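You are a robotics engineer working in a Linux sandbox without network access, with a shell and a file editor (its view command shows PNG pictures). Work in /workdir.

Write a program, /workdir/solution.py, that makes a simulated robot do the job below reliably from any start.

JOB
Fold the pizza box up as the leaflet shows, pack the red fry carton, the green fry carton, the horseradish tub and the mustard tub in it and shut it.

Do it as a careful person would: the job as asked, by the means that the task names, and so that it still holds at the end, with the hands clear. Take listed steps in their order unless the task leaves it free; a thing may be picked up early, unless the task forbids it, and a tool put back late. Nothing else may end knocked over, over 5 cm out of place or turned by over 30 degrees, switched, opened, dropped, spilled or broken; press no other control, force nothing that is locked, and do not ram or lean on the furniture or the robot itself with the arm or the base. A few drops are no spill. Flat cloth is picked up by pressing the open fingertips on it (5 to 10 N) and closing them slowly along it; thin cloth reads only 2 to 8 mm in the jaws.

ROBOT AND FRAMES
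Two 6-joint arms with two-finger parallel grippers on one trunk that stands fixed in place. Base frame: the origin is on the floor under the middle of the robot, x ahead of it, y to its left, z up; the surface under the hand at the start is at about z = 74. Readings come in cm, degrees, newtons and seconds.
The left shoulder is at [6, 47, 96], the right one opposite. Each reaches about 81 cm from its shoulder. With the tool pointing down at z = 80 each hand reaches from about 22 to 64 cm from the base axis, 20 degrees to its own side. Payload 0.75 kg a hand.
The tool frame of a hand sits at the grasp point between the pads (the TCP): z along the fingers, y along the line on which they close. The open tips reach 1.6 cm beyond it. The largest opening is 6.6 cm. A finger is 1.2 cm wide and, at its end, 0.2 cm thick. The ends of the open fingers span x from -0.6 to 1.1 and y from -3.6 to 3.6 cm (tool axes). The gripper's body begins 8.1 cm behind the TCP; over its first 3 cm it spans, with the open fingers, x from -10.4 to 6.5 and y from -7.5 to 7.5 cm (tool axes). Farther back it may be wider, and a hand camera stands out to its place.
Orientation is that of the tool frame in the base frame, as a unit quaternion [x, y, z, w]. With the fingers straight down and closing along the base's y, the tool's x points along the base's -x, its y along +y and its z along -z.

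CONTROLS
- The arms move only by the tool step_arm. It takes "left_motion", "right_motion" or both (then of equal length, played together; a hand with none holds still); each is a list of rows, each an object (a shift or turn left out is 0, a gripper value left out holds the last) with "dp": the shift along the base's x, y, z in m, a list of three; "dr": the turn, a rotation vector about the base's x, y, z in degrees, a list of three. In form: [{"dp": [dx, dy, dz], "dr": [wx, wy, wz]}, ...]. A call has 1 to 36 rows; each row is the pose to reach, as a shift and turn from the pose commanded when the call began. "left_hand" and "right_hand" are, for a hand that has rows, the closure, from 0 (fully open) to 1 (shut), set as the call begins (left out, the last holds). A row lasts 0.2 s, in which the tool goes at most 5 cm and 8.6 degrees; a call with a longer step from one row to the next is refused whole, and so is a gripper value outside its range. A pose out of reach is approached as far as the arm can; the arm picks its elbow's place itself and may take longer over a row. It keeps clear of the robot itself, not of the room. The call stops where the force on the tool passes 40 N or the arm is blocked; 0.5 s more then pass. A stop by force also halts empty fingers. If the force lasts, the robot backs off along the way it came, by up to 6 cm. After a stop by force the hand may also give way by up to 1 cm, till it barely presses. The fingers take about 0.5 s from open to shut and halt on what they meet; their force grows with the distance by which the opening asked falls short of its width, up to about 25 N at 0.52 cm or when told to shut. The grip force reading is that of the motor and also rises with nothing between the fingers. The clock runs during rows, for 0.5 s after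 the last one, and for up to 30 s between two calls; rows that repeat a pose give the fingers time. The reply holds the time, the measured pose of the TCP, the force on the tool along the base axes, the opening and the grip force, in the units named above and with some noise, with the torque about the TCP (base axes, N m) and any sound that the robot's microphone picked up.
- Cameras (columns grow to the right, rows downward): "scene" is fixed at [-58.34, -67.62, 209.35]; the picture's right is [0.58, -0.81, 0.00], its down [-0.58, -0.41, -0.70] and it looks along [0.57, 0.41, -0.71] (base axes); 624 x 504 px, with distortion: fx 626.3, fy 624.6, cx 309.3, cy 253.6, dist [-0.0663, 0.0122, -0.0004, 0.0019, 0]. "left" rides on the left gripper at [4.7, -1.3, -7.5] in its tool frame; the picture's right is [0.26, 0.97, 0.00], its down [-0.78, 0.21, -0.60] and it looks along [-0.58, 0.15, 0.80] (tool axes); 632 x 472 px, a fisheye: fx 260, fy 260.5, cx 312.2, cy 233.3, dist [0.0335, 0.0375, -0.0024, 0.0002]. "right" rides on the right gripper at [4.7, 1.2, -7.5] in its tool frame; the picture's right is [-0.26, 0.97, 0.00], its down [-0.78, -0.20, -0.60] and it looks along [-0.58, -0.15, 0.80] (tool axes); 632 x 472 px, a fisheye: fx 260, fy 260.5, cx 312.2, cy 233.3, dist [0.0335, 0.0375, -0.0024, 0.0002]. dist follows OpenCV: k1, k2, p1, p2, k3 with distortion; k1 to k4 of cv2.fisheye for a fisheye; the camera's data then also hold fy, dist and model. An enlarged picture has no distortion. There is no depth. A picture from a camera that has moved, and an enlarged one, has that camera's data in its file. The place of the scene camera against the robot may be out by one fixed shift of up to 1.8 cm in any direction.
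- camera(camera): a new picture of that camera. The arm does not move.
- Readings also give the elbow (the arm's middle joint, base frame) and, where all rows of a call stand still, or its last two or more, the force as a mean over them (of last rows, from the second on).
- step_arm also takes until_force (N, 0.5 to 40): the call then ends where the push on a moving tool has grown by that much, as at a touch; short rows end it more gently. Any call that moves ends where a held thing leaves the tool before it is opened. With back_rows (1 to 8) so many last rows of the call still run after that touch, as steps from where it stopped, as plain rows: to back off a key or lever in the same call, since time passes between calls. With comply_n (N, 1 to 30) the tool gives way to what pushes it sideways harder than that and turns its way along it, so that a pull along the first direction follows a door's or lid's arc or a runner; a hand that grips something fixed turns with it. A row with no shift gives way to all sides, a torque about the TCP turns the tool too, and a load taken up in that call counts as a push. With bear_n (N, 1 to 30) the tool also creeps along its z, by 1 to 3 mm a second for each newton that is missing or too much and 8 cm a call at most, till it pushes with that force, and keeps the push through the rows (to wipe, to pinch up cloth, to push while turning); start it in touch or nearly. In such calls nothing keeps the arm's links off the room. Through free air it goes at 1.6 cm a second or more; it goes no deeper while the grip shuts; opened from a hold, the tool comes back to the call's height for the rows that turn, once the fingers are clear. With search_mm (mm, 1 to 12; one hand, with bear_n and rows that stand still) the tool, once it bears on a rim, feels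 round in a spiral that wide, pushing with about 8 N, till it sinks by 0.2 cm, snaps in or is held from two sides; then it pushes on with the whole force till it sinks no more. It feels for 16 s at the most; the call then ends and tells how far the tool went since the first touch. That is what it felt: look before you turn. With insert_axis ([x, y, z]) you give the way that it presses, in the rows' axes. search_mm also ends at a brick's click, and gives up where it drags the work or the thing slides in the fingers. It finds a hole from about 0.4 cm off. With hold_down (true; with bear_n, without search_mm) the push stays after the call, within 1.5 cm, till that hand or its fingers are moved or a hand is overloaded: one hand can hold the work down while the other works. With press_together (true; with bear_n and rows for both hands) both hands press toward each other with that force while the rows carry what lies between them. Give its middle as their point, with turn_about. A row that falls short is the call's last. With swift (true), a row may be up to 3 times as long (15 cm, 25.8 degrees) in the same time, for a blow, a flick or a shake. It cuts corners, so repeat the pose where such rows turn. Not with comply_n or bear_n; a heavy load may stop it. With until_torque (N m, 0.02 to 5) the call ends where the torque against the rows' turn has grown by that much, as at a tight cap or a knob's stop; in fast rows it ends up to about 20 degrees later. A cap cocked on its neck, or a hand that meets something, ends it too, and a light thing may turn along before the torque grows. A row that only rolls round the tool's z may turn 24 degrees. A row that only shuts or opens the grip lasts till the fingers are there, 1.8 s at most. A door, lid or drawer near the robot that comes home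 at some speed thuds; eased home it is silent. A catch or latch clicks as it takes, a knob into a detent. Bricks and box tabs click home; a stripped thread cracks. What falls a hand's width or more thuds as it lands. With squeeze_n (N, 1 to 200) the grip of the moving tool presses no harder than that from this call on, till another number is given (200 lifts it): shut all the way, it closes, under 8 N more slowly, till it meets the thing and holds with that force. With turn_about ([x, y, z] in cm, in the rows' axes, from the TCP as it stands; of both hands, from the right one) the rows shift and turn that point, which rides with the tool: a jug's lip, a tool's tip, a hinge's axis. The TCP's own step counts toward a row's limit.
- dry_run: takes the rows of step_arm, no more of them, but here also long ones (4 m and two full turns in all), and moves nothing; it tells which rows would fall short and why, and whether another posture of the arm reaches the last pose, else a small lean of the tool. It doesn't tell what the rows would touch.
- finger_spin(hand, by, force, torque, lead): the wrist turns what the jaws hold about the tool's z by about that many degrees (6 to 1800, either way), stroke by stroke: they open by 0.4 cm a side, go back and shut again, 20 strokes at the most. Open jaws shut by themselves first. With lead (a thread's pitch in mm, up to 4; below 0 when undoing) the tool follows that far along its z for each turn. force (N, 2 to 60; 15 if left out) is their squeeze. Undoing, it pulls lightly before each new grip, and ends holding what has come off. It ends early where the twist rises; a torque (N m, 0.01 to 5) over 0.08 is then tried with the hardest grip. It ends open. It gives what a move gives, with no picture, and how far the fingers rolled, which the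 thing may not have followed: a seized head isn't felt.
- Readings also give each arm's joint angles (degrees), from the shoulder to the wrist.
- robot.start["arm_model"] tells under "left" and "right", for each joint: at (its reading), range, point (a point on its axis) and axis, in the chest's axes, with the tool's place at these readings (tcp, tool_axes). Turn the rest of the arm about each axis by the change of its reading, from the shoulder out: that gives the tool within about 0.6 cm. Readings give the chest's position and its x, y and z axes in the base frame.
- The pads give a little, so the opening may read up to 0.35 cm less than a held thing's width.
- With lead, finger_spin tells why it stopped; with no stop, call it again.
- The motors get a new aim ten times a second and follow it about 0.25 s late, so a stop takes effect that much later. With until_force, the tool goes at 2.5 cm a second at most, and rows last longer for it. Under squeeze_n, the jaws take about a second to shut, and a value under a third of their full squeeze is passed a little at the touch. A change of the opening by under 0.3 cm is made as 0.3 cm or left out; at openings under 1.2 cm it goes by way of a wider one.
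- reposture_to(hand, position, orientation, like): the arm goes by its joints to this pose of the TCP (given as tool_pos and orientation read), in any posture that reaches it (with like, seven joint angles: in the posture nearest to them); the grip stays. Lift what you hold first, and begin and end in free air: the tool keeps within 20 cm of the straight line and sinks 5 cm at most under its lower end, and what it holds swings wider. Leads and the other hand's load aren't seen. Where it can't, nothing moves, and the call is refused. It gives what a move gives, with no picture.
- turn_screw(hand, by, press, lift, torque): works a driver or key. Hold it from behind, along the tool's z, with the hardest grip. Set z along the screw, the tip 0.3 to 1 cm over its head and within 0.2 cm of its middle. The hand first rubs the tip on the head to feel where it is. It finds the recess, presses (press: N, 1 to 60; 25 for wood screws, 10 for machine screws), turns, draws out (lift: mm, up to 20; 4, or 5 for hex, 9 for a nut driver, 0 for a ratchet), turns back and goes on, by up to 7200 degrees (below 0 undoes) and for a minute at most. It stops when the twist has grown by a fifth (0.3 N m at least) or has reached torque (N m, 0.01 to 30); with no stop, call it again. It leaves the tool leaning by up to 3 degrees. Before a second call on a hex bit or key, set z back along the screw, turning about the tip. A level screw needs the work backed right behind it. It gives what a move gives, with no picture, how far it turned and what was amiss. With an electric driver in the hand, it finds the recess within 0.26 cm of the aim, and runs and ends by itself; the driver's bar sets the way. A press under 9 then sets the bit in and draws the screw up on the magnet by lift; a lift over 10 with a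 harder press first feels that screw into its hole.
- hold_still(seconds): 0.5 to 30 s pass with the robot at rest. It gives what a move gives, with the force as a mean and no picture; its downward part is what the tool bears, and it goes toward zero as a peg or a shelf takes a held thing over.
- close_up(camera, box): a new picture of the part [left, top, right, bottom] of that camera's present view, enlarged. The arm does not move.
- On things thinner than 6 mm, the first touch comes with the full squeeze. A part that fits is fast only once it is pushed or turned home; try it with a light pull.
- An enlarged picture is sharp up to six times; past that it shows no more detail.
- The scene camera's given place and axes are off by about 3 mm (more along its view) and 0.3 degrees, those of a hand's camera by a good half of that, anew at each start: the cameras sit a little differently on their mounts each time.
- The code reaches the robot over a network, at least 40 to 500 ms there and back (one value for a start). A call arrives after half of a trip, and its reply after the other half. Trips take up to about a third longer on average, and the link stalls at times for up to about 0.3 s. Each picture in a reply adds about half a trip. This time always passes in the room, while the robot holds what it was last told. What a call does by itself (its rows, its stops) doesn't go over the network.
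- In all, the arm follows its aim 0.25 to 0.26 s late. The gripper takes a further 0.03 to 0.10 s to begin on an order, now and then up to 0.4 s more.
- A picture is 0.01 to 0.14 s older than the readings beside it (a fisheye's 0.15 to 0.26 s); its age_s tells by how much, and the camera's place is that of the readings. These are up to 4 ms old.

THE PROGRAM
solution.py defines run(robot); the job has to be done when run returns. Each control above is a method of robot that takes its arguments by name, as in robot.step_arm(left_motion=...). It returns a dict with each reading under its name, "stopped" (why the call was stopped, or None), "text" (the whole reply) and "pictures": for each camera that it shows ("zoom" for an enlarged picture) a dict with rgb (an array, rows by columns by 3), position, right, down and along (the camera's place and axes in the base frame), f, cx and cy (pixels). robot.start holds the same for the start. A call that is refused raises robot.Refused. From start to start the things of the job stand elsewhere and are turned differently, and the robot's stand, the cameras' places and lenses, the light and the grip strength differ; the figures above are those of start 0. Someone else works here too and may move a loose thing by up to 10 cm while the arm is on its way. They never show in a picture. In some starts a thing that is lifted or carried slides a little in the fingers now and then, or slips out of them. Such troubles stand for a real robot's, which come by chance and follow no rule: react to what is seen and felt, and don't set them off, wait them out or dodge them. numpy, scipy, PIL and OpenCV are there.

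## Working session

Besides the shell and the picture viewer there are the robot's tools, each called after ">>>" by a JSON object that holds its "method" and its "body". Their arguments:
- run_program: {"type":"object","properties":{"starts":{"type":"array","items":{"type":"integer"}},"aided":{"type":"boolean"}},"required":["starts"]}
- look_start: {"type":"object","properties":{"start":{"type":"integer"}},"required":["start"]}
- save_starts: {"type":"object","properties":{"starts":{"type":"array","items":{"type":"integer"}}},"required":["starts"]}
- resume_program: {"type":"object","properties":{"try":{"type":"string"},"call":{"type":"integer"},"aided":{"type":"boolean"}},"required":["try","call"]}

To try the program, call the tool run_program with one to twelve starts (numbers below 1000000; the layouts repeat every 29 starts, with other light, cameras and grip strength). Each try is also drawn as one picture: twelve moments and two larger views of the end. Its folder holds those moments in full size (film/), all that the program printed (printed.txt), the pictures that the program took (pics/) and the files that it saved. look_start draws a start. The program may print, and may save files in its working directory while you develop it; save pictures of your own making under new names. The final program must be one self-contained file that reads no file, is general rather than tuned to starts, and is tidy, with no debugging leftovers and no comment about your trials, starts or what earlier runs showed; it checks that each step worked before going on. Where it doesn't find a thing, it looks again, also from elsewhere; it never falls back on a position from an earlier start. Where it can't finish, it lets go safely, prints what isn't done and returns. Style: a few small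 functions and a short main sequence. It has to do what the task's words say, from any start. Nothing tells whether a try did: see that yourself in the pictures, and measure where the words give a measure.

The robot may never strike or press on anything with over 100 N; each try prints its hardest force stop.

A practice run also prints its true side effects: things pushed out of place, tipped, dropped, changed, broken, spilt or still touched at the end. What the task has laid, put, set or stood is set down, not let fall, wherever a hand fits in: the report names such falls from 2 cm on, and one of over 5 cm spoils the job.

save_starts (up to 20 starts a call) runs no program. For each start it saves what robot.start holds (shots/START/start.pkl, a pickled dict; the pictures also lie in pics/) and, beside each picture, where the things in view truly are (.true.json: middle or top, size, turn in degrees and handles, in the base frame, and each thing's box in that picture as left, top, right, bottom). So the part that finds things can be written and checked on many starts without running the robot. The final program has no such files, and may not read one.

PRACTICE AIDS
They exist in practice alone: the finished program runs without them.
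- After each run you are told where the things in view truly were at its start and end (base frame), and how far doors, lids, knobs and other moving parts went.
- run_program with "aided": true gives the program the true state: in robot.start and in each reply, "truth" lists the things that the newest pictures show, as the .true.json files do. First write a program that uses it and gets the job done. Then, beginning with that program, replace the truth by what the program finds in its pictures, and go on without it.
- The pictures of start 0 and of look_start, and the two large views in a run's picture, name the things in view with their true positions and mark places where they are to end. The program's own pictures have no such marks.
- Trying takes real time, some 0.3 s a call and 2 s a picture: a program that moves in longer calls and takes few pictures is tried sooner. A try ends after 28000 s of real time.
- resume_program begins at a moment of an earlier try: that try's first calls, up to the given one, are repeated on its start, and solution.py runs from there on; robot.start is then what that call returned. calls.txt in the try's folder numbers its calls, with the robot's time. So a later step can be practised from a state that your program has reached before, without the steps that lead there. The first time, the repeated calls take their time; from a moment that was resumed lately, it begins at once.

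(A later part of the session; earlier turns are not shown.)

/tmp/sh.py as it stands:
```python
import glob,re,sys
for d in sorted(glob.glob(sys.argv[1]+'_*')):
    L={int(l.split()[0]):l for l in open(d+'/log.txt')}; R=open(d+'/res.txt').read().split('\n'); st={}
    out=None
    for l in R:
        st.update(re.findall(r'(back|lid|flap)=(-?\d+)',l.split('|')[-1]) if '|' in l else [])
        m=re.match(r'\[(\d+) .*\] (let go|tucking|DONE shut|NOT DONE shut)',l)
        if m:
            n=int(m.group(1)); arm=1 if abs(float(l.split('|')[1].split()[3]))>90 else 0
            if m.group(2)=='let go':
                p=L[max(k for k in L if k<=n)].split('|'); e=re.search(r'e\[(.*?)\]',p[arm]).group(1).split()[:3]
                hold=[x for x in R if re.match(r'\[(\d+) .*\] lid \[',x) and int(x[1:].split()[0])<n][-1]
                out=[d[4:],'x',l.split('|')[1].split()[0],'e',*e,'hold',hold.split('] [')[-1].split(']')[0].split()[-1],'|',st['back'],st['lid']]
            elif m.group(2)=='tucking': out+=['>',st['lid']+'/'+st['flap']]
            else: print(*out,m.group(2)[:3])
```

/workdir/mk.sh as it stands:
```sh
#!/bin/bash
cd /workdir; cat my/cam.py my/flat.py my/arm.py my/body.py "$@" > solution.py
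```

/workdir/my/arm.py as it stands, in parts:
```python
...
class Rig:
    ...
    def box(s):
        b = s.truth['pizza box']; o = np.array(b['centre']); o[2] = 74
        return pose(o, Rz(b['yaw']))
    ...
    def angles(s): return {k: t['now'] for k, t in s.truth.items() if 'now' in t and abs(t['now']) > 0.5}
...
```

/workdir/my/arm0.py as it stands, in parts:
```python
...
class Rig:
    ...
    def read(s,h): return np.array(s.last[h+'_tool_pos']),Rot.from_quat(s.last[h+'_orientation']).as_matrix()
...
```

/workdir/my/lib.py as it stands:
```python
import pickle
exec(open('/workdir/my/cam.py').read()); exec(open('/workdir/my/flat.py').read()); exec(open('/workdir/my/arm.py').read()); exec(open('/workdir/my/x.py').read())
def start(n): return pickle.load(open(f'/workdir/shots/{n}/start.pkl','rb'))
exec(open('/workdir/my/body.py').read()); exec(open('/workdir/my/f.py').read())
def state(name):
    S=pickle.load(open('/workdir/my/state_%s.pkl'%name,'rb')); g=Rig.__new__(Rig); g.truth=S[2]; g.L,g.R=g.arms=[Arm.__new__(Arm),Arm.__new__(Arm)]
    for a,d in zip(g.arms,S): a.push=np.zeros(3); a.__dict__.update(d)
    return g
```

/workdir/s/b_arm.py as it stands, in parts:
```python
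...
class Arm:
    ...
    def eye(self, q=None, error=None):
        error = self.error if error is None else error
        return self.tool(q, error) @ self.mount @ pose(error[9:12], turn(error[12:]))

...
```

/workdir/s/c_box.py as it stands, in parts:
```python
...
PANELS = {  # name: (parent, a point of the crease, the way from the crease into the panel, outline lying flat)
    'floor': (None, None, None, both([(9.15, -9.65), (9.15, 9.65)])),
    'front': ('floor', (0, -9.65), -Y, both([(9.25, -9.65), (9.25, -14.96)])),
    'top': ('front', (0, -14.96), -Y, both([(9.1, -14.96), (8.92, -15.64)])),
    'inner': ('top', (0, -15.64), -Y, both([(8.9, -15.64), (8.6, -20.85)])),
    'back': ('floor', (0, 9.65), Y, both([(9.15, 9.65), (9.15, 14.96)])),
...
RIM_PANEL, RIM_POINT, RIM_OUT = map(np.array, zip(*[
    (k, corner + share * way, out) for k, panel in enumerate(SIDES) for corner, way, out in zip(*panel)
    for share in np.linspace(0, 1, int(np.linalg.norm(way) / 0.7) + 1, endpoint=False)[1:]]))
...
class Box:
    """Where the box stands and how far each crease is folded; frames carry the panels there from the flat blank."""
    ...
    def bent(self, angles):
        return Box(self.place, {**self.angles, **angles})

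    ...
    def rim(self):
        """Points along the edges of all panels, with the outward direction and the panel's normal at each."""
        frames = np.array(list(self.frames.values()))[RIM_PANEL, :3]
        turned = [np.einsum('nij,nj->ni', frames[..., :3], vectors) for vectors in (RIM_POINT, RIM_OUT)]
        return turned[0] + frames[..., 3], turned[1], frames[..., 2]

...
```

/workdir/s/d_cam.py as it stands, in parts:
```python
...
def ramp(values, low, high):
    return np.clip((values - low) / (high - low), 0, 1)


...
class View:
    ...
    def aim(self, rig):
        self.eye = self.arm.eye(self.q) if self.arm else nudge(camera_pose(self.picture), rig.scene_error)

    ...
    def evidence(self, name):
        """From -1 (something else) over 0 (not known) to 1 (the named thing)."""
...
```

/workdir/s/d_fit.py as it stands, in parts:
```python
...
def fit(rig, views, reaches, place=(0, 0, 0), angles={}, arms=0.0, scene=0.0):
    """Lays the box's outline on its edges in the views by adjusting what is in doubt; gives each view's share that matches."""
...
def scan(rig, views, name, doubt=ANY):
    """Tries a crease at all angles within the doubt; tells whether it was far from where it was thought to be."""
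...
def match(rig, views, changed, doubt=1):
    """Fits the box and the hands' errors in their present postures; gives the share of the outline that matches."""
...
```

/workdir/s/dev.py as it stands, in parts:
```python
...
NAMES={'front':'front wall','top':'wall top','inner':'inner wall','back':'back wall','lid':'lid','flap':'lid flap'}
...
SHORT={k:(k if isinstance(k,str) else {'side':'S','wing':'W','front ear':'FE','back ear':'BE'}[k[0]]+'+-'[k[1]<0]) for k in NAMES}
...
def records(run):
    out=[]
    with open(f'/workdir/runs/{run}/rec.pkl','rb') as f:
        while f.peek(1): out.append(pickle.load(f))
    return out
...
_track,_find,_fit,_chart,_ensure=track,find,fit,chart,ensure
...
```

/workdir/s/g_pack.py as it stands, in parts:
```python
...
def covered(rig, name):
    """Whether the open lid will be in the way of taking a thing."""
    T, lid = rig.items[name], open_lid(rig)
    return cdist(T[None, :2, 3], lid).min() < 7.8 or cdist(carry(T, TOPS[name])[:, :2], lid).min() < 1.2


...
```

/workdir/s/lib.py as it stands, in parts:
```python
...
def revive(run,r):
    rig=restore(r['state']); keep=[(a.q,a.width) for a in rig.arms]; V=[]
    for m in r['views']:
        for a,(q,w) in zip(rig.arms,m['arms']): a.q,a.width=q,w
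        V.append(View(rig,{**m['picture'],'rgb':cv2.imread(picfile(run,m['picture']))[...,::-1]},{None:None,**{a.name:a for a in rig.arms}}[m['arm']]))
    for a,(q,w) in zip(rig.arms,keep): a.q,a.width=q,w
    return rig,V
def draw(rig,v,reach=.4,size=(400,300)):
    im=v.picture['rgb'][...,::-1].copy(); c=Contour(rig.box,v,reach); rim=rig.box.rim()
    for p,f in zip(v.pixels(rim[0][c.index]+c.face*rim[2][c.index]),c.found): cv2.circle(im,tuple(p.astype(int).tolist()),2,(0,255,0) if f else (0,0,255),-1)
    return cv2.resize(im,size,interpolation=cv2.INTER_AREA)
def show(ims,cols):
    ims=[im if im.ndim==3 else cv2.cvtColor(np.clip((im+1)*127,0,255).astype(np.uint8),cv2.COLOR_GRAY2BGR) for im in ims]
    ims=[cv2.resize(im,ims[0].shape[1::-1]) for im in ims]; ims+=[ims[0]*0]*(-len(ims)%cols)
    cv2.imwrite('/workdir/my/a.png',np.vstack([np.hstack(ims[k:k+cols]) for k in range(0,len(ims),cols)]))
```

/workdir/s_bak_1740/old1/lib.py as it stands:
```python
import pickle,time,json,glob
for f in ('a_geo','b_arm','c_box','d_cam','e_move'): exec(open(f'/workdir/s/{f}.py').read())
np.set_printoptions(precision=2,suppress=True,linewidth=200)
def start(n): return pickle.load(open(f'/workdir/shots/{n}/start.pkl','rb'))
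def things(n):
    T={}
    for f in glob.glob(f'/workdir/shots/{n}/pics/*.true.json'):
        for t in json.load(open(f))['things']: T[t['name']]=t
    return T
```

```bash
cd /workdir/s; cat dev.py lib.py mk.sh all.sh; ls /workdir/runs/086_start158 /workdir/runs/086_start158/pics | head -150
```

```text
import pickle, os, time
np.set_printoptions(precision=2,suppress=True,linewidth=200)
NAMES={'front':'front wall','top':'wall top','inner':'inner wall','back':'back wall','lid':'lid','flap':'lid flap'}
for _s,_w in ((1,'right'),(-1,'left')):
    NAMES['side',_s]=_w+' side'; NAMES['wing',_s]=_w+' lid wing'; NAMES['front ear',_s]=_w+' front ear'; NAMES['back ear',_s]=_w+' back ear'
SHORT={k:(k if isinstance(k,str) else {'side':'S','wing':'W','front ear':'FE','back ear':'BE'}[k[0]]+'+-'[k[1]<0]) for k in NAMES}
TRUST=False
def say(*a):
    with open('res.txt','a') as f: print(*a,file=f)
class Spy:
    def __init__(s,robot,truth=None,n=0):
        s.r=robot; s.start=robot.start; s.Refused=robot.Refused; s.truth=truth or {}; s.n=n; s.k=0; s.see(robot.start)
    def see(s,r):
        s.fresh={t['name'].replace('pizza box ',''):t for t in r.get('truth',[])}; s.truth.update(s.fresh)
        for k,p in r.get('pictures',{}).items(): p['file']='%03d_%s'%(s.n*(r is not s.start),k); p['k']=s.k; s.k+=r is not s.start
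        if 'clock' in r: s.clock=r['clock']
        if r.get('stopped'): say('STOP',r['stopped'][:110])
        for l in r.get('text','').split('\n'):
            if any(w in l for w in ('sound','click','thud','heard','short','crack')): say('TEXT',l[:200])
        return r
    def __getattr__(s,k):
        def f(**kw):
            s.n+=1; return s.see(getattr(s.r,k)(**kw))
        return f
def truebox(rig):
    t=rig.robot.truth; b=t['pizza box']
    return Box((*b['centre'][:2],b['yaw']),{k:t[v]['now'] for k,v in NAMES.items() if v in t})
def trueitem(rig,name):
    t=rig.robot.truth[name]; was=rig.items.get(name,np.eye(4)); y0=np.degrees(np.arctan2(was[1,0],was[0,0]))
    return standing(*t['centre'][:2],y0+((t['yaw']-y0)%180-90)*(KINDS[name] is CARTON),t['foot_top_z'][0]-TABLE)
_was={}
def tell(rig,tag,*more):
    if 'pizza box' not in rig.robot.truth: return say(f"[{rig.robot.n} {rig.robot.clock:.0f}s]",tag,*more)
    b=rig.robot.truth['pizza box']; a=truebox(rig).angles
    say(f"[{rig.robot.n} {rig.robot.clock:.0f}s]",tag,*more,'|',*b['centre'],b['yaw'],b['tilt'] or '',*[f"{SHORT[k]}={v:.0f}" for k,v in a.items() if abs(v-_was.get(k,0))>1.5]); _was.update({k:v for k,v in a.items() if abs(v-_was.get(k,0))>1.5})
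def tip(arm,H,off=0): return carry(inv(H),carry(arm.tool(),(0.27,off,1.6)))
def state(rig):
    d={k:v for k,v in rig.__dict__.items() if k not in ('robot','arms','box','greys','held','scene','front')}
    d['items']=dict(d['items'])
    return dict(front=rig.front and rig.front.name,rig=d,arms=[dict(a.__dict__) for a in rig.arms],box=rig.box and (rig.box.place,rig.box.angles),greys={k and k.name:v for k,v in rig.greys.items()},
        held=rig.held and (rig.held[0].name,*rig.held[1:]),scene={**rig.scene,'rgb':rig.scene['rgb'].shape},truth=dict(rig.robot.truth),n=rig.robot.n)
def restore(S,robot=None):
    rig=Rig.__new__(Rig); rig.tried=[]; rig.__dict__.update(S['rig']); rig.items=dict(rig.items); rig.robot=robot; rig.arms=[Arm.__new__(Arm),Arm.__new__(Arm)]
    for a,d in zip(rig.arms,S['arms']): a.__dict__.update(d)
    by={None:None,**{a.name:a for a in rig.arms}}
    rig.box=S['box'] and Box(*S['box']); rig.greys={by[k]:v for k,v in S['greys'].items()}; rig.held=S['held'] and (by[S['held'][0]],*S['held'][1:])
    rig.front=by[S.get('front')]
    rig.scene={**S['scene'],'rgb':np.zeros(S['scene']['rgb'],np.uint8)}
    return rig
def record(rig,kind,views=(),**k):
    with open('rec.pkl','ab') as f: pickle.dump(dict(kind=kind,views=[v.meta for v in views],**k),f)
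def save(rig,tag):
    record(rig,'state',tag=tag,state=state(rig))
def records(run):
    out=[]
    with open(f'/workdir/runs/{run}/rec.pkl','rb') as f:
        while f.peek(1): out.append(pickle.load(f))
    return out
def load(robot,run,n):
    S=[r['state'] for r in records(run) if r['kind'] in ('state','track') and r['state']['n']==n][-1]
    rig=restore(S,Spy(robot,S['truth'],n))
    if 'left_tool_pos' in robot.start: rig.note(robot.start)
    return rig
_view=View.__init__
def _init(s,rig,picture,arm=None):
    _view(s,rig,picture,arm); s.meta=dict(picture={k:v for k,v in picture.items() if k!='rgb'},arm=arm and arm.name,arms=[(a.q.copy(),a.width) for a in rig.arms])
View.__init__=_init
_track,_find,_fit,_chart,_ensure=track,find,fit,chart,ensure
def aided(rig): return rig.robot is not None and 'pizza box' in rig.robot.truth
def traced(e):
    import traceback; return [(x.name,x.lineno) for x in traceback.extract_tb(e.__traceback__)][1:]
def track(rig,views,expect,sure):
    S=state(rig)
    if aided(rig): rig.wait(0.5)
    fresh=dict(rig.robot.fresh); record(rig,'track',views,state=S,expect=expect,sure=sure,truth=fresh)
    share=_track(rig,views,expect,sure); box=rig.box
    if 'pizza box' in fresh:
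        t=truebox(rig); d=box.place-t.place; d[2]=(d[2]+180)%360-180
        bad=[f"{SHORT[k]} {v:.0f}/{t.angles[k]:.0f}" for k,v in box.angles.items() if NAMES[k] in fresh and abs(v-t.angles[k])>(7 if k in expect or k in ('back','lid') else 14)]
        if bad or np.abs(d/(.4,.4,1.5)).max()>1 or share<.7: say('  seen off',rig.robot.n,d,'%.2f'%share,*bad)
    elif expect or share<.7: say('  seen',box.place,'%.2f'%share,*[f"{SHORT[k]}={box.angles[k]:.0f}" for k in expect])
def find(rig,name,views,*area):
    S=state(rig); ok=_find(rig,name,views,*area)
    if aided(rig) and len(views)<6: rig.wait(0.5)
    record(rig,'find',views,state=S,name=name,area=area,truth=dict(rig.robot.truth),fresh=name in rig.robot.fresh)
    if aided(rig) and name in rig.robot.truth:
        T=trueitem(rig,name); t=rig.robot.truth[name]
        say('   true',t['centre'],t['tilt'] or '','in box',carry(inv(truebox(rig).floor),T[:3,3]),'off',gap(T,rig.items[name])[[0,1,5]] if ok else None,'' if name in rig.robot.fresh else 'stale')
        if TRUST: rig.items[name]=T; return True
    return ok
def chart(rig,views):
    record(rig,'chart',views,state=state(rig)); rig.edge=20; _chart(rig,views)
def ensure(rig,step,*a):
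    save(rig,step.__name__); say('--',rig.robot.n,step.__name__,a[-1]); _ensure(rig,step,*a)
_note=Rig.note
def _logged(rig,reply):
    _note(rig,reply)
    if isinstance(rig.robot,Spy):
        with open('log.txt','a') as f: print(rig.robot.n,reply.get('clock'),*[f"{a.name[0]} {a.tool()[:3,3]} e{gap(a.tool(a.goal),a.tool()).round(1)} F{a.force.round()} w{a.width} |" for a in rig.arms],reply.get('stopped') or '',file=f)
    return reply
Rig.note=_logged
def finish(robot,run,n,first):
    rig=load(robot,run,n)
    for step in steps(rig)[first:]: ensure(rig,*step)
    withdraw(rig)
def peek(rig,arm):
    p=close_view(rig,rig.box.points(),8).picture; rig.look(arm.name); rig.wait(0.5); tell(rig,'peek',p['k'],arm.force.round())
main=job=run
def run(robot):
    try: main(Spy(robot))
    except Exception as e:
        import traceback; say('ERROR',repr(e)[:200],[(x.name,x.lineno) for x in traceback.extract_tb(e.__traceback__)][1:])
import pickle,time,json,glob,sys,re
for f in ('a_geo','b_arm','c_box','d_cam','d_fit','e_move','e_survey','f_fold','g_pack','h_main','i_run','dev'): exec(compile(open(f'/workdir/s/{f}.py').read(),f,'exec'))
say=lambda *a: None
def start(n): return pickle.load(open(f'/workdir/shots/{n}/start.pkl','rb'))
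def things(n):
    T={}
    for f in glob.glob(f'/workdir/shots/{n}/pics/*.true.json'):
        for t in json.load(open(f))['things']: T[t['name']]=t
    return T
_files={}
def picfile(run,p):
    if run not in _files: _files[run]=[(f,json.load(open(f))) for f in sorted(glob.glob(f'/workdir/runs/{run}/pics/*.json'),key=lambda f:int(f.split('/')[-1].split('_')[0])) if 'true' not in f]
    n,cam=p['file'].split('_'); n=int(n)
    if n==0: return f'/workdir/runs/{run}/pics/000_{cam}.png'
    return [f for f,j in _files[run] if not f.split('/')[-1].startswith('000')][p['k']][:-4]+'png'
def revive(run,r):
    rig=restore(r['state']); keep=[(a.q,a.width) for a in rig.arms]; V=[]
    for m in r['views']:
        for a,(q,w) in zip(rig.arms,m['arms']): a.q,a.width=q,w
        V.append(View(rig,{**m['picture'],'rgb':cv2.imread(picfile(run,m['picture']))[...,::-1]},{None:None,**{a.name:a for a in rig.arms}}[m['arm']]))
    for a,(q,w) in zip(rig.arms,keep): a.q,a.width=q,w
    return rig,V
def draw(rig,v,reach=.4,size=(400,300)):
    im=v.picture['rgb'][...,::-1].copy(); c=Contour(rig.box,v,reach); rim=rig.box.rim()
    for p,f in zip(v.pixels(rim[0][c.index]+c.face*rim[2][c.index]),c.found): cv2.circle(im,tuple(p.astype(int).tolist()),2,(0,255,0) if f else (0,0,255),-1)
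    return cv2.resize(im,size,interpolation=cv2.INTER_AREA)
def show(ims,cols):
    ims=[im if im.ndim==3 else cv2.cvtColor(np.clip((im+1)*127,0,255).astype(np.uint8),cv2.COLOR_GRAY2BGR) for im in ims]
    ims=[cv2.resize(im,ims[0].shape[1::-1]) for im in ims]; ims+=[ims[0]*0]*(-len(ims)%cols)
    cv2.imwrite('/workdir/my/a.png',np.vstack([np.hstack(ims[k:k+cols]) for k in range(0,len(ims),cols)]))
#!/bin/bash
cd /workdir/s; cat a_geo.py b_arm.py c_box.py d_cam.py d_fit.py e_move.py e_survey.py f_fold.py g_pack.py h_main.py i_run.py dev.py "$@" > ../solution.py; python3 -m py_compile ../solution.py
#!/bin/bash
cd /workdir/s; export OMP_NUM_THREADS=1 OPENBLAS_NUM_THREADS=1
L=${@:-$(seq 0 28)}; echo $L | tr ' ' '\n' | xargs -P${P:-2} -n4 python3 fake.py | sort -n | cut -c1-230
/workdir/runs/086_start158:
calls.txt
film
film.png
log.txt
pics
printed.txt
rec.pkl
res.txt
solution.py

/workdir/runs/086_start158/pics:
000_left.json
000_left.png
000_right.json
000_right.png
000_scene.json
000_scene.png
004_left.json
004_left.png
008_right.json
008_right.png
011_left.json
011_left.png
015_right.json
015_right.png
019_left.json
019_left.png
023_right.json
023_right.png
027_zoom.json
027_zoom.png
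028_zoom.json
028_zoom.png
029_left.json
029_left.png
030_right.json
030_right.png
031_zoom.json
031_zoom.png
034_right.json
034_right.png
045_right.json
045_right.png
051_right.json
051_right.png
057_zoom.json
057_zoom.png
058_left.json
058_left.png
064_zoom.json
064_zoom.png
065_right.json
065_right.png
072_zoom.json
072_zoom.png
073_left.json
073_left.png
074_right.json
074_right.png
078_zoom.json
078_zoom.png
079_right.json
079_right.png
086_zoom.json
086_zoom.png
087_left.json
087_left.png
099_zoom.json
099_zoom.png
100_left.json
100_left.png
113_zoom.json
113_zoom.png
114_left.json
114_left.png
116_zoom.json
116_zoom.png
117_left.json
117_left.png
122_zoom.json
122_zoom.png
123_right.json
123_right.png
128_zoom.json
128_zoom.png
129_left.json
129_left.png
138_zoom.json
138_zoom.png
139_left.json
139_left.png
142_zoom.json
142_zoom.png
143_left.json
143_left.png
155_zoom.json
155_zoom.png
156_left.json
156_left.png
171_zoom.json
171_zoom.png
172_left.json
172_left.png
174_zoom.json
174_zoom.png
175_left.json
175_left.png
179_zoom.json
179_zoom.png
180_right.json
180_right.png
188_zoom.json
188_zoom.png
189_left.json
189_left.png
201_zoom.json
201_zoom.png
202_left.json
202_left.png
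205_zoom.json
205_zoom.png
206_left.json
206_left.png
217_zoom.json
217_zoom.png
218_left.json
218_left.png
221_zoom.json
221_zoom.png
222_left.json
222_left.png
233_zoom.json
233_zoom.png
234_left.json
234_left.png
241_zoom.json
241_zoom.png
242_left.json
242_left.png
244_zoom.json
244_zoom.png
246_zoom.json
246_zoom.png
247_left.json
247_left.png
249_zoom.json
249_zoom.png
258_zoom.json
258_zoom.png
```

```bash
cd /workdir/s; cat > /tmp/a.py <<'E'
exec(open('/workdir/s/lib.py').read())
run='086_start158'
R=[r for r in records(run) if r['kind']=='track' and 200<r['state']['n']<226]
ims=[]
for r in R:
    rig,V=revive(run,r)
    print(r['state']['n'],r['expect'],r['sure'])
    rig.box=rig.box.bent(r['expect'])
    sh=match(rig,V,r['expect']); print(' match',sh,{k:round(rig.box.angles[k]) for k in ('front','top','inner')})
    ims+=[draw(rig,v,size=(640,480)) for v in V]
    rig,V=revive(run,r)
    sh=_track(rig,V,r['expect'],r['sure']); print(' track',sh,{k:round(rig.box.angles[k]) for k in ('front','top','inner')})
show(ims,2)
E
python3 /tmp/a.py
```

```text
201 {'inner': 14} 0
 match 0.8349514563106796 {'front': 0, 'top': 0, 'inner': 14}
 track 0.8349514563106796 {'front': 0, 'top': 0, 'inner': 14}
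208 {'front': 47, 'top': 39, 'inner': 16} 140
 match 0.5813246351172048 {'front': 45, 'top': 41, 'inner': 18}Traceback (most recent call last):
  File "/tmp/a.py", line 12, in <module>
    sh=_track(rig,V,r['expect'],r['sure']); print(' track',sh,{k:round(rig.box.angles[k]) for k in ('front','top','inner')})
  File "d_fit", line 145, in track
  File "d_fit", line 129, in seek
  File "d_fit", line 75, in close_view
AttributeError: 'NoneType' object has no attribute 'close_up'
```

View /workdir/my/a.png

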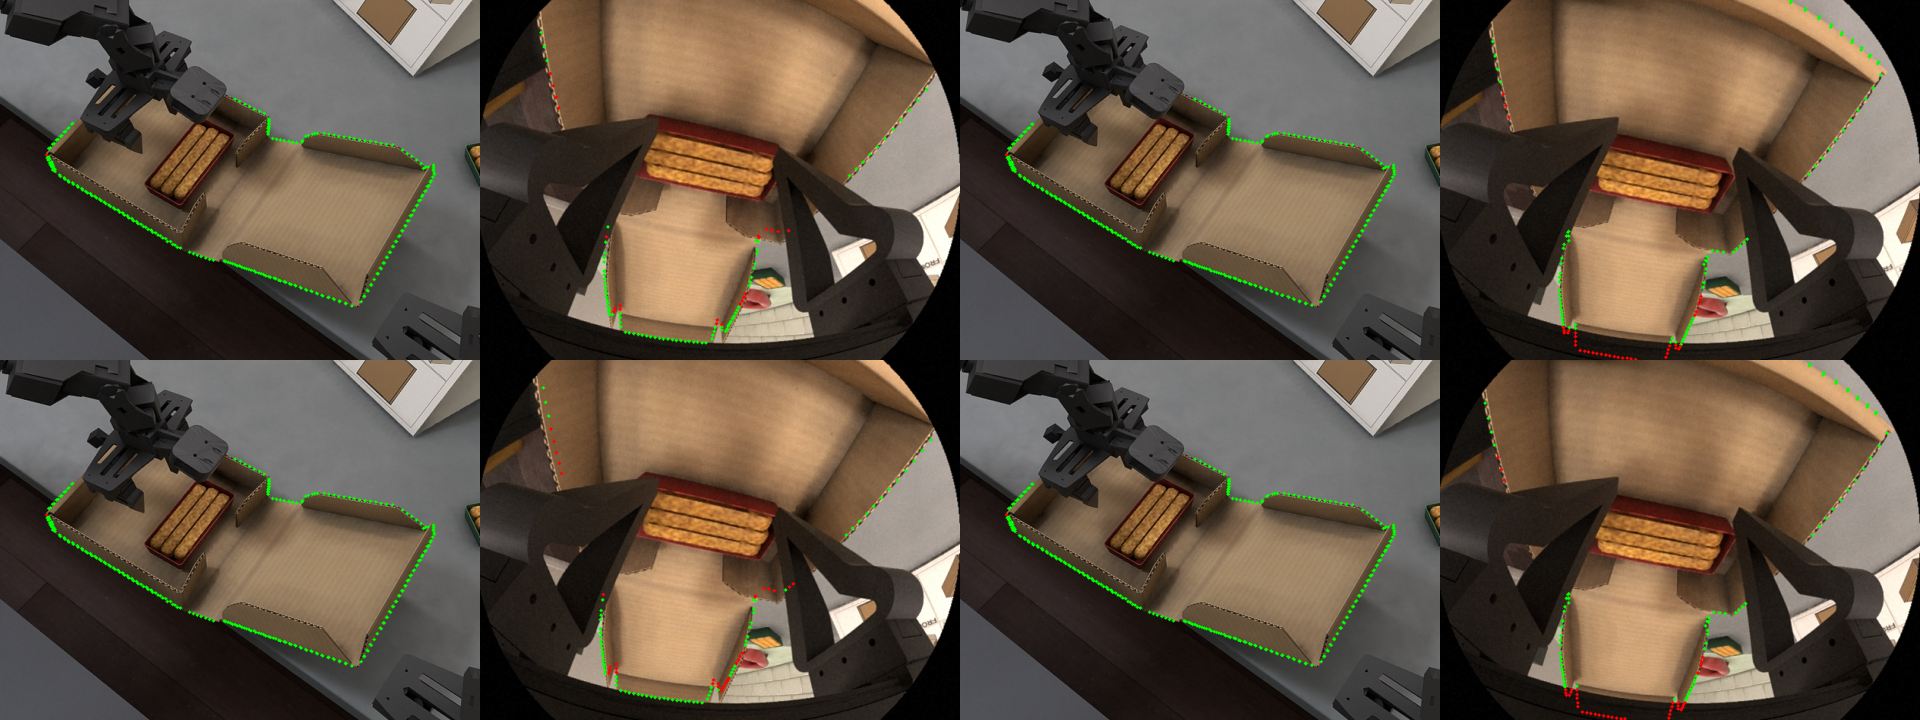

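```bash
cd /workdir/s; cat > /tmp/a.py <<'E'
exec(open('/workdir/s/lib.py').read())
run='086_start158'
R=[r for r in records(run) if r['kind']=='track' and 195<r['state']['n']<226]
ims=[]
for r in R:
    rig,V=revive(run,r)
    print(r['state']['n'],r['expect'],r['sure'])
    rig.box=rig.box.bent(r['expect'])
    sh=match(rig,V,r['expect']); print(' match',sh,{k:round(rig.box.angles[k]) for k in ('front','top','inner')},rig.box.place, r['truth'].get('pizza box',{}).get('centre'))
    print(fit(rig,V,(0.4,),(.01,.01,.01)))
    if r['state']['n'] in (201,208): ims+=[draw(rig,v,size=(800,600)) for v in V]
    if r['sure']: print([ (n,scan(rig,V,n,r['sure']),rig.box.angles[n]) for n in r['expect']])
show(ims,2)
E
python3 /tmp/a.py
```

```text
201 {'inner': 14} 0
 match 0.8349514563106796 {'front': 0, 'top': 0, 'inner': 14} [ 41.92  10.73 182.19] [41.6, 10.5, 74.1]
[0.85 0.6 ]
208 {'front': 47, 'top': 39, 'inner': 16} 140
 match 0.5813246351172048 {'front': 45, 'top': 41, 'inner': 18} [ 42.04   9.86 182.  ] [41.6, 10.5, 74.1]
[0.51 0.67]
[('front', True, np.float64(12.853024911045097)), ('top', True, np.float64(89.23441491262994)), ('inner', True, np.float64(90.37127395141367))]
213 {} 140
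 match 0.6182795698924731 {'front': 37, 'top': 89, 'inner': 18} [ 41.91  10.71 182.23] [41.6, 10.5, 74.1]
[0.64 0.28]
[]
224 {'front': 54, 'top': 50, 'inner': 50} 140
 match 0.537117903930131 {'front': 46, 'top': 47, 'inner': 48} [ 41.94  10.95 182.32] [41.6, 10.6, 74.1]
[0.52 0.13]
[('front', True, np.float64(2.187764336808229)), ('top', True, np.float64(6.888335517959476)), ('inner', False, np.float64(48.16246264488155))]
```

View /workdir/my/a.png

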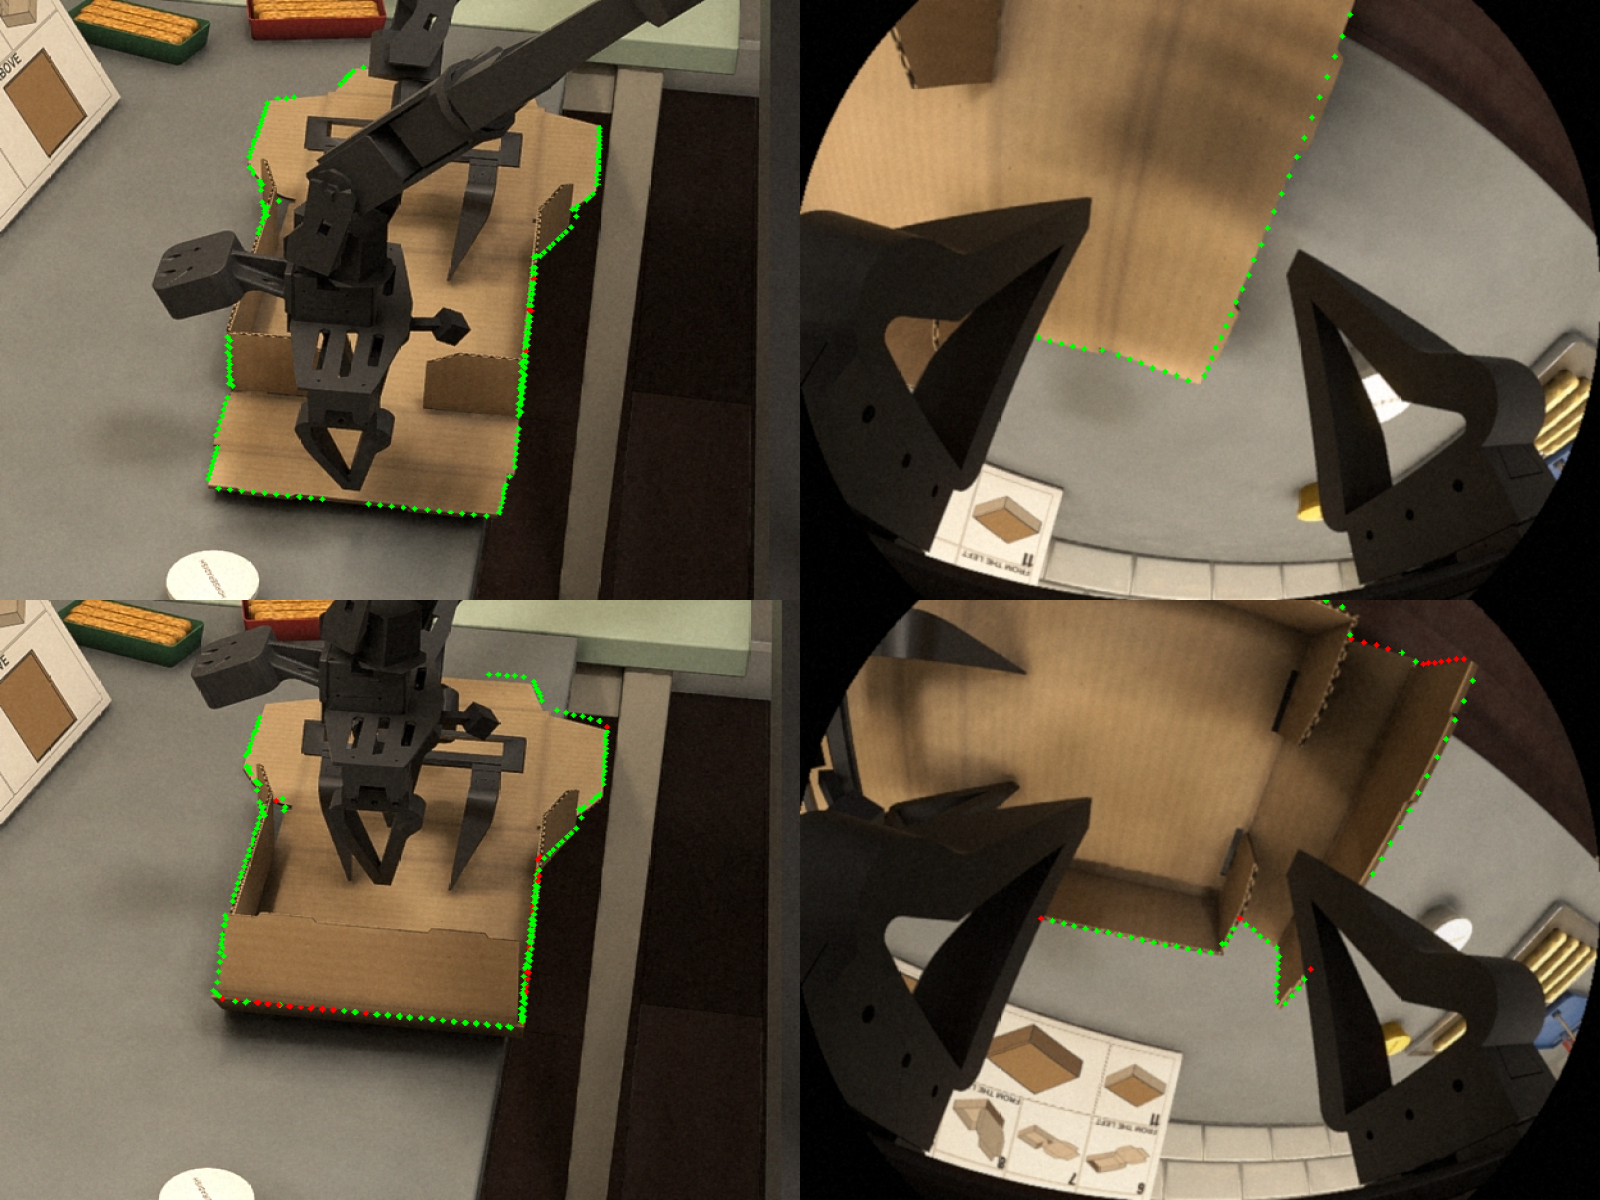

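```bash
cd /workdir/s; cat ev.py; cd ../runs; grep -h -E 'NOT DONE|TROUBLE' 08[0-6]_*/res.txt | sed -E 's/^\[[^]]*\] //; s/\|.*//' | cut -c1-90 | sort | uniq -c | sort -rn | head -40; grep -h 'DONE raise_front' 08[0-6]_*/res.txt | sed 's/.*front=/front=/' | sort | uniq -c | sort -rn | head -30; python3 /tmp/sh.py 086
```

```text
__name__='m'; exec(open('/workdir/s/tr.py').read())
EXP={'top':{'top':3,'inner':14}}
def replay(run,verbose=True,stop=None):
    R=[r for r in records(run) if r['kind']=='track']; mine=None; prev=None; out=[]; worst=[]
    for k,r in enumerate(R):
        t=truth_of(r)
        if not t or t.floor[2,3]<0 or r['truth']['pizza box']['centre'][2]<73: break
        rig,V=revive(run,r); e=dict(r['expect'])
        for a in rig.arms: a.learnt=getattr(a,'learnt',a.error)
        if mine is not None:
            place=mine.place if np.allclose(rig.box.place,prev.place,atol=1e-6) else rig.box.place
            rig.box=Box(place,{n:(v if abs(v-prev.angles[n])>1e-6 else mine.angles[n]) for n,v in rig.box.angles.items()})
        if set(e)=={'top'}: e={'inner':14*(e['top']>0)}
        if e.get('front')==50: e={'front':47,'top':39,'inner':16}
        for n in list(e):
            if n[0]=='side' and e[n]>50: e.update({('front ear',n[1]):-20,('back ear',n[1]):-20})
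        t0=time.time(); share=_track(rig,V,e); mine=rig.box; prev=t
        d=mine.place-t.place; d[2]=(d[2]+180)%360-180
        bad=[f"{SHORT[n]} {v:.0f}/{t.angles[n]:.0f}" for n,v in mine.angles.items() if NAMES[n] in r['truth'] and abs(v-t.angles[n])>5]
        hand=[gap(a.tool(a.q,a.learnt),a.tool())[:3] for a in rig.arms if any(v.arm is a for v in V)]
        out.append((*d,share))
        if verbose and (bad or np.abs(d/(0.5,0.5,2)).max()>1 or share<.5 or verbose>1): print(k,{SHORT[a]:b for a,b in e.items()} or '',d,'%.2f'%share,*bad,*(hand if verbose>1 else []))
        if k==stop: return rig,V,t
    out=np.array(out); print(run,len(out),'mean',out.mean(0),'sd',out.std(0),'minshare %.2f'%out[:,3].min())
if sys.argv[1:]:
    for run in sys.argv[1:]: replay(run)
     11 NOT DONE roll_front inner 
      7 NOT DONE shut lid 
      5 TROUBLE Failed('the work does not stay in its place') [('pack', 1650), ('shove', 1616), ('
      5 TROUBLE Failed('the work does not stay in its place') [('fold_ear', 1112), ('approach', 81
      5 NOT DONE raise_lid back 
      5 NOT DONE clear_away red fry carton 
      5 NOT DONE clear_away green fry carton 
      4 TROUBLE Failed('the inner wall would not fold down between the fingers') [('roll_front', 1
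      4 TROUBLE Failed('no posture reaches the work') [('pack', 1594), ('transfer', 1450), ('choos
      3 NOT DONE pack red fry carton 
      3 NOT DONE pack green fry carton 
      2 NOT DONE pack mustard tub 
      2 NOT DONE fold_wing ('wing', -1) 
      1 TROUBLE Failed('the right arm was stopped on its way') [('pack', 1594), ('transfer', 1451)
      1 TROUBLE Failed('the right arm was stopped on its way') [('pack', 1582), ('make_room', 1525
      1 TROUBLE Failed('the right arm cannot reach [59.  2. 81.]') [('push_ear', 1222), ('approach
      1 TROUBLE Failed('the right arm cannot reach [56.  1. 81.]') [('push_ear', 1215), ('approach
      1 TROUBLE Failed('no posture reaches the work') [('shut', 1382), ('lower_lid', 1351), ('choo
      1 NOT DONE raise_front front 
      1 NOT DONE pack horseradish tub 
      3 front=47 top=44 inner=14
      2 front=49 top=46 inner=14
      2 front=49 top=43 inner=15
      2 front=48 top=46 inner=16
      2 front=48 top=43 inner=15
      2 front=47 top=43 inner=16
      2 front=46 top=43 inner=15
      2 front=46 top=43 inner=14
      2 front=46 top=42 inner=14
      1 front=50 top=48 inner=15 FE-=89
      1 front=50 top=44 inner=14
      1 front=50 top=43 inner=15 FE-=89
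      1 front=50 top=42 inner=17
      1 front=49 top=50 inner=15
      1 front=49 top=49 inner=17
      1 front=49 top=44 inner=16
      1 front=49 top=43 inner=14 S-=86 FE-=90
      1 front=49 top=40 inner=14 FE-=90
      1 front=48 top=49 inner=14
      1 front=48 top=47 inner=15 S-=86
      1 front=48 top=47 inner=15
      1 front=48 top=46 inner=18
      1 front=48 top=46 inner=15
      1 front=48 top=46 inner=13 S-=86
      1 front=48 top=44 inner=16
      1 front=48 top=43 inner=16
      1 front=48 top=42 inner=16
      1 front=48 top=41 inner=15
      1 front=48 top=41 inner=14
      1 front=48 top=40 inner=15
start146 x 35.4 e 0.4 -0.1 0.1 hold 16. | 90 67 > 68/118 > 82/112 > 89/90 > 91/90 > 89/90 DON
start149 x 36.2 e 0.6 -0.5 0.1 hold 15. | 90 68 > 70/117 > 81/117 > 91/89 > 89/91 > 89/91 DON
start151 x 36.2 e 0.4 -0.3 0.1 hold 10. | 90 68 > 72/109 > 83/109 > 92/88 > 92/88 > 92/88 DON
start153 x 36.8 e 0.2 0.3 -0.1 hold 2. | 90 66 > 73/112 > 81/113 > 91/88 > 91/88 > 90/91 DON
start154 x 36.3 e 0.6 0.2 0.5 hold 10. | 91 66 > 66/113 > 83/106 > 91/88 > 94/86 > 92/89 DON
start155 x 35.5 e 0.5 -0.2 0. hold 11. | 90 66 > 70/110 > 82/110 > 90/89 > 94/86 > 92/89 DON
start156 x 36.7 e 0.3 -0.3 0.2 hold 11. | 91 65 > 72/105 > 82/110 > 92/88 > 92/88 > 92/88 DON
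start160 x 36.7 e 0.3 -0.2 0.2 hold 1. | 90 69 > 77/104 > 84/108 > 93/86 > 93/86 > 92/89 DON
start164 x 39.5 e 0.3 0.2 0.5 hold 1. | 90 70 > 79/96 > 89/90 > 93/87 > 93/87 > 93/87 DON
start165 x 35.2 e 0.4 -0.1 0.1 hold 7. | 90 68 > 73/109 > 81/109 > 90/89 > 94/86 > 92/89 DON
start172 x 36.4 e 0.3 -0.1 0.4 hold 16. | 90 65 > 65/116 > 78/114 > 89/90 > 94/86 > 92/89 DON
```

```bash
cd /workdir/s; cat > reg.py <<'E'
exec(open('/workdir/s/lib.py').read())
import os
def tb(r):
    t=r['truth']
    if 'pizza box' not in t: return None
    b=t['pizza box']; return Box((*b['centre'][:2],b['yaw']),{k:t[v]['now'] for k,v in NAMES.items() if v in t})
def cover2(box, view):
    pixels = view.pixels(box.rim()[0])
    inside = view.covered([pixels[RIM_PANEL == k] for k in range(len(PANELS))])
    ev=view.evidence('box')+0.3*view.seen*ramp(view.light,-0.9,-1.3)
    return (inside * ev[::2, ::2]).sum() * (2 * np.linalg.norm(box.floor[:3, 3] - view.eye[:3, 3]) / view.picture['f']) ** 2
cover1=cover
out=[]
for run in sys.argv[2:]:
    for r in records(run):
        if r['kind']!='track' or not r['sure'] or not r['expect']: continue
        t=tb(r)
        if t is None: continue
        e=r['expect']
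        if any(NAMES[k] not in r['truth'] for k in e): continue
        rig,V=revive(run,r); rig.box=rig.box.bent(e)
        s0=match(rig,V,e); b0=rig.box; errs=[a.error for a in rig.arms]
        row=dict(run=run,n=r['state']['n'],e=e,true={k:t.angles[k] for k in e},m=(s0,{k:b0.angles[k] for k in e}))
        for tag,cover in (('c1',cover1),('c2',cover2)):
            rig.box=b0; rig.arms[0].error,rig.arms[1].error=errs
            for v in V: v.aim(rig)
            if any([scan(rig,V,k,r['sure']) for k in e]):
                s=match(rig,V,e); row[tag]=(s,{k:rig.box.angles[k] for k in e})
        out.append(row)
        worst=max(abs(row['m'][1][k]-row['true'][k]) for k in e)
        if 'c1' in row or 'c2' in row or worst>12:
            f=lambda d:'/'.join('%.0f'%v for v in d.values())
            print(run,row['n'],[SHORT[k] for k in e],'true',f(row['true']),*[f"{t} {row[t][0]:.2f} {f(row[t][1])}" for t in ('m','c1','c2') if t in row],flush=True)
pickle.dump(out,open(sys.argv[1],'wb')); print(len(out))
E
export OMP_NUM_THREADS=1 OPENBLAS_NUM_THREADS=1; cd /workdir/runs; A=$(ls -d 086_* 084_* 080_*); B=$(ls -d 085_* 082_* 083_* 081_*); cd ../s; (timeout 560 python3 reg.py /tmp/r1.pkl $A > /tmp/r1.txt 2>&1 &) ; timeout 560 python3 reg.py /tmp/r2.pkl $B > /tmp/r2.txt 2>&1; sleep 5; cat /tmp/r1.txt /tmp/r2.txt
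```

```text
080_start32 658 ['lid'] true 92 m 0.52 77
080_start44 108 ['FE+', 'BE+'] true -32/-32 m 0.92 -32/-20
Traceback (most recent call last):
  File "/workdir/s/reg.py", line 27, in <module>
    if any([scan(rig,V,k,r['sure']) for k in e]):
            ~~~~^^^^^^^^^^^^^^^^^^^
  File "d_fit", line 112, in scan
ValueError: max() iterable argument is empty
081_start47 315 ['front', 'top', 'inner'] true 52/35/72 m 0.89 47/53/54
081_start47 342 ['front', 'top', 'inner'] true 52/35/72 m 0.90 48/54/54
081_start47 370 ['front', 'top', 'inner'] true 52/35/72 m 0.90 48/54/54
081_start47 398 ['front', 'top', 'inner'] true 52/34/72 m 0.90 48/54/54
081_start47 426 ['front', 'top', 'inner'] true 52/35/72 m 0.90 47/53/54
082_start62 124 ['S-'] true 93 m 0.78 92 c1 0.78 108 c2 0.78 108
082_start63 304 ['BE-'] true 43 m 0.63 95 c1 0.63 35 c2 0.63 35
082_start63 386 ['back'] true 0 m 0.30 23 c1 0.70 7 c2 0.70 7
082_start63 396 ['back'] true 0 m 0.46 13
082_start63 407 ['back'] true 0 m 0.34 21 c1 0.70 8 c2 0.70 8
082_start75 126 ['S-'] true 92 m 0.74 91 c1 0.75 92 c2 0.75 92
Traceback (most recent call last):
  File "/workdir/s/reg.py", line 15, in <module>
    for r in records(run):
             ~~~~~~~^^^^^
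  File "dev", line 56, in records
FileNotFoundError: [Errno 2] No such file or directory: '/workdir/runs/083_start60/rec.pkl'
```

```bash
cd /workdir/s; sed -i "s/if r\['kind'\]!='track' or not r\['sure'\] or not r\['expect'\]: continue/if r['kind']!='track' or r['sure'] not in (28,140) or not r['expect']: continue/; s/^    for r in records(run):/    for r in (records(run) if os.path.exists(f'\/workdir\/runs\/{run}\/rec.pkl') else []):/" reg.py
export OMP_NUM_THREADS=1 OPENBLAS_NUM_THREADS=1; cd /workdir/runs; A=$(ls -d 086_* 084_*); B=$(ls -d 085_* 082_* ); cd ../s; (timeout 560 python3 reg.py /tmp/r1.pkl $A > /tmp/r1.txt 2>&1 &) ; timeout 560 python3 reg.py /tmp/r2.pkl $B > /tmp/r2.txt 2>&1; sleep 15; cat /tmp/r1.txt /tmp/r2.txt
```

```text
084_start113 197 ['S-'] true 91 m 0.76 91 c1 0.80 108 c2 0.80 108
086_start155 137 ['S-'] true 88 m 0.77 88 c1 0.80 105 c2 0.80 105
086_start158 208 ['front', 'top', 'inner'] true 46/43/15 m 0.58 45/41/18 c1 0.53 39/87/91 c2 0.53 39/87/91
086_start158 224 ['front', 'top', 'inner'] true 23/34/11 m 0.54 46/47/48 c1 0.64 23/6/45 c2 0.64 23/6/45
086_start158 238 ['front', 'top', 'inner'] true 23/35/11 m 0.54 47/49/50 c1 0.65 24/-1/49 c2 0.65 24/-1/49
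086_start158 251 ['front', 'top', 'inner'] true 20/35/11 m 0.52 45/48/49 c1 0.63 21/1/48 c2 0.63 21/1/48
086_start158 266 ['front', 'top', 'inner'] true 20/35/11 m 0.53 44/50/50 c1 0.65 21/1/48 c2 0.65 21/1/48
086_start158 281 ['front', 'top', 'inner'] true 20/35/11 m 0.54 44/50/50 c1 0.57 21/98/82 c2 0.57 21/98/82
086_start164 400 ['W+'] true 99 m 0.85 98 c1 0.85 96 c2 0.85 96
082_start62 124 ['S-'] true 93 m 0.78 92 c1 0.78 108 c2 0.78 108
082_start63 304 ['BE-'] true 43 m 0.63 95 c1 0.63 35 c2 0.63 35
082_start63 386 ['back'] true 0 m 0.30 23 c1 0.70 7 c2 0.70 7
082_start63 396 ['back'] true 0 m 0.46 13
082_start63 407 ['back'] true 0 m 0.34 21 c1 0.70 8 c2 0.70 8
082_start75 126 ['S-'] true 92 m 0.74 91 c1 0.75 92 c2 0.75 92
164
```

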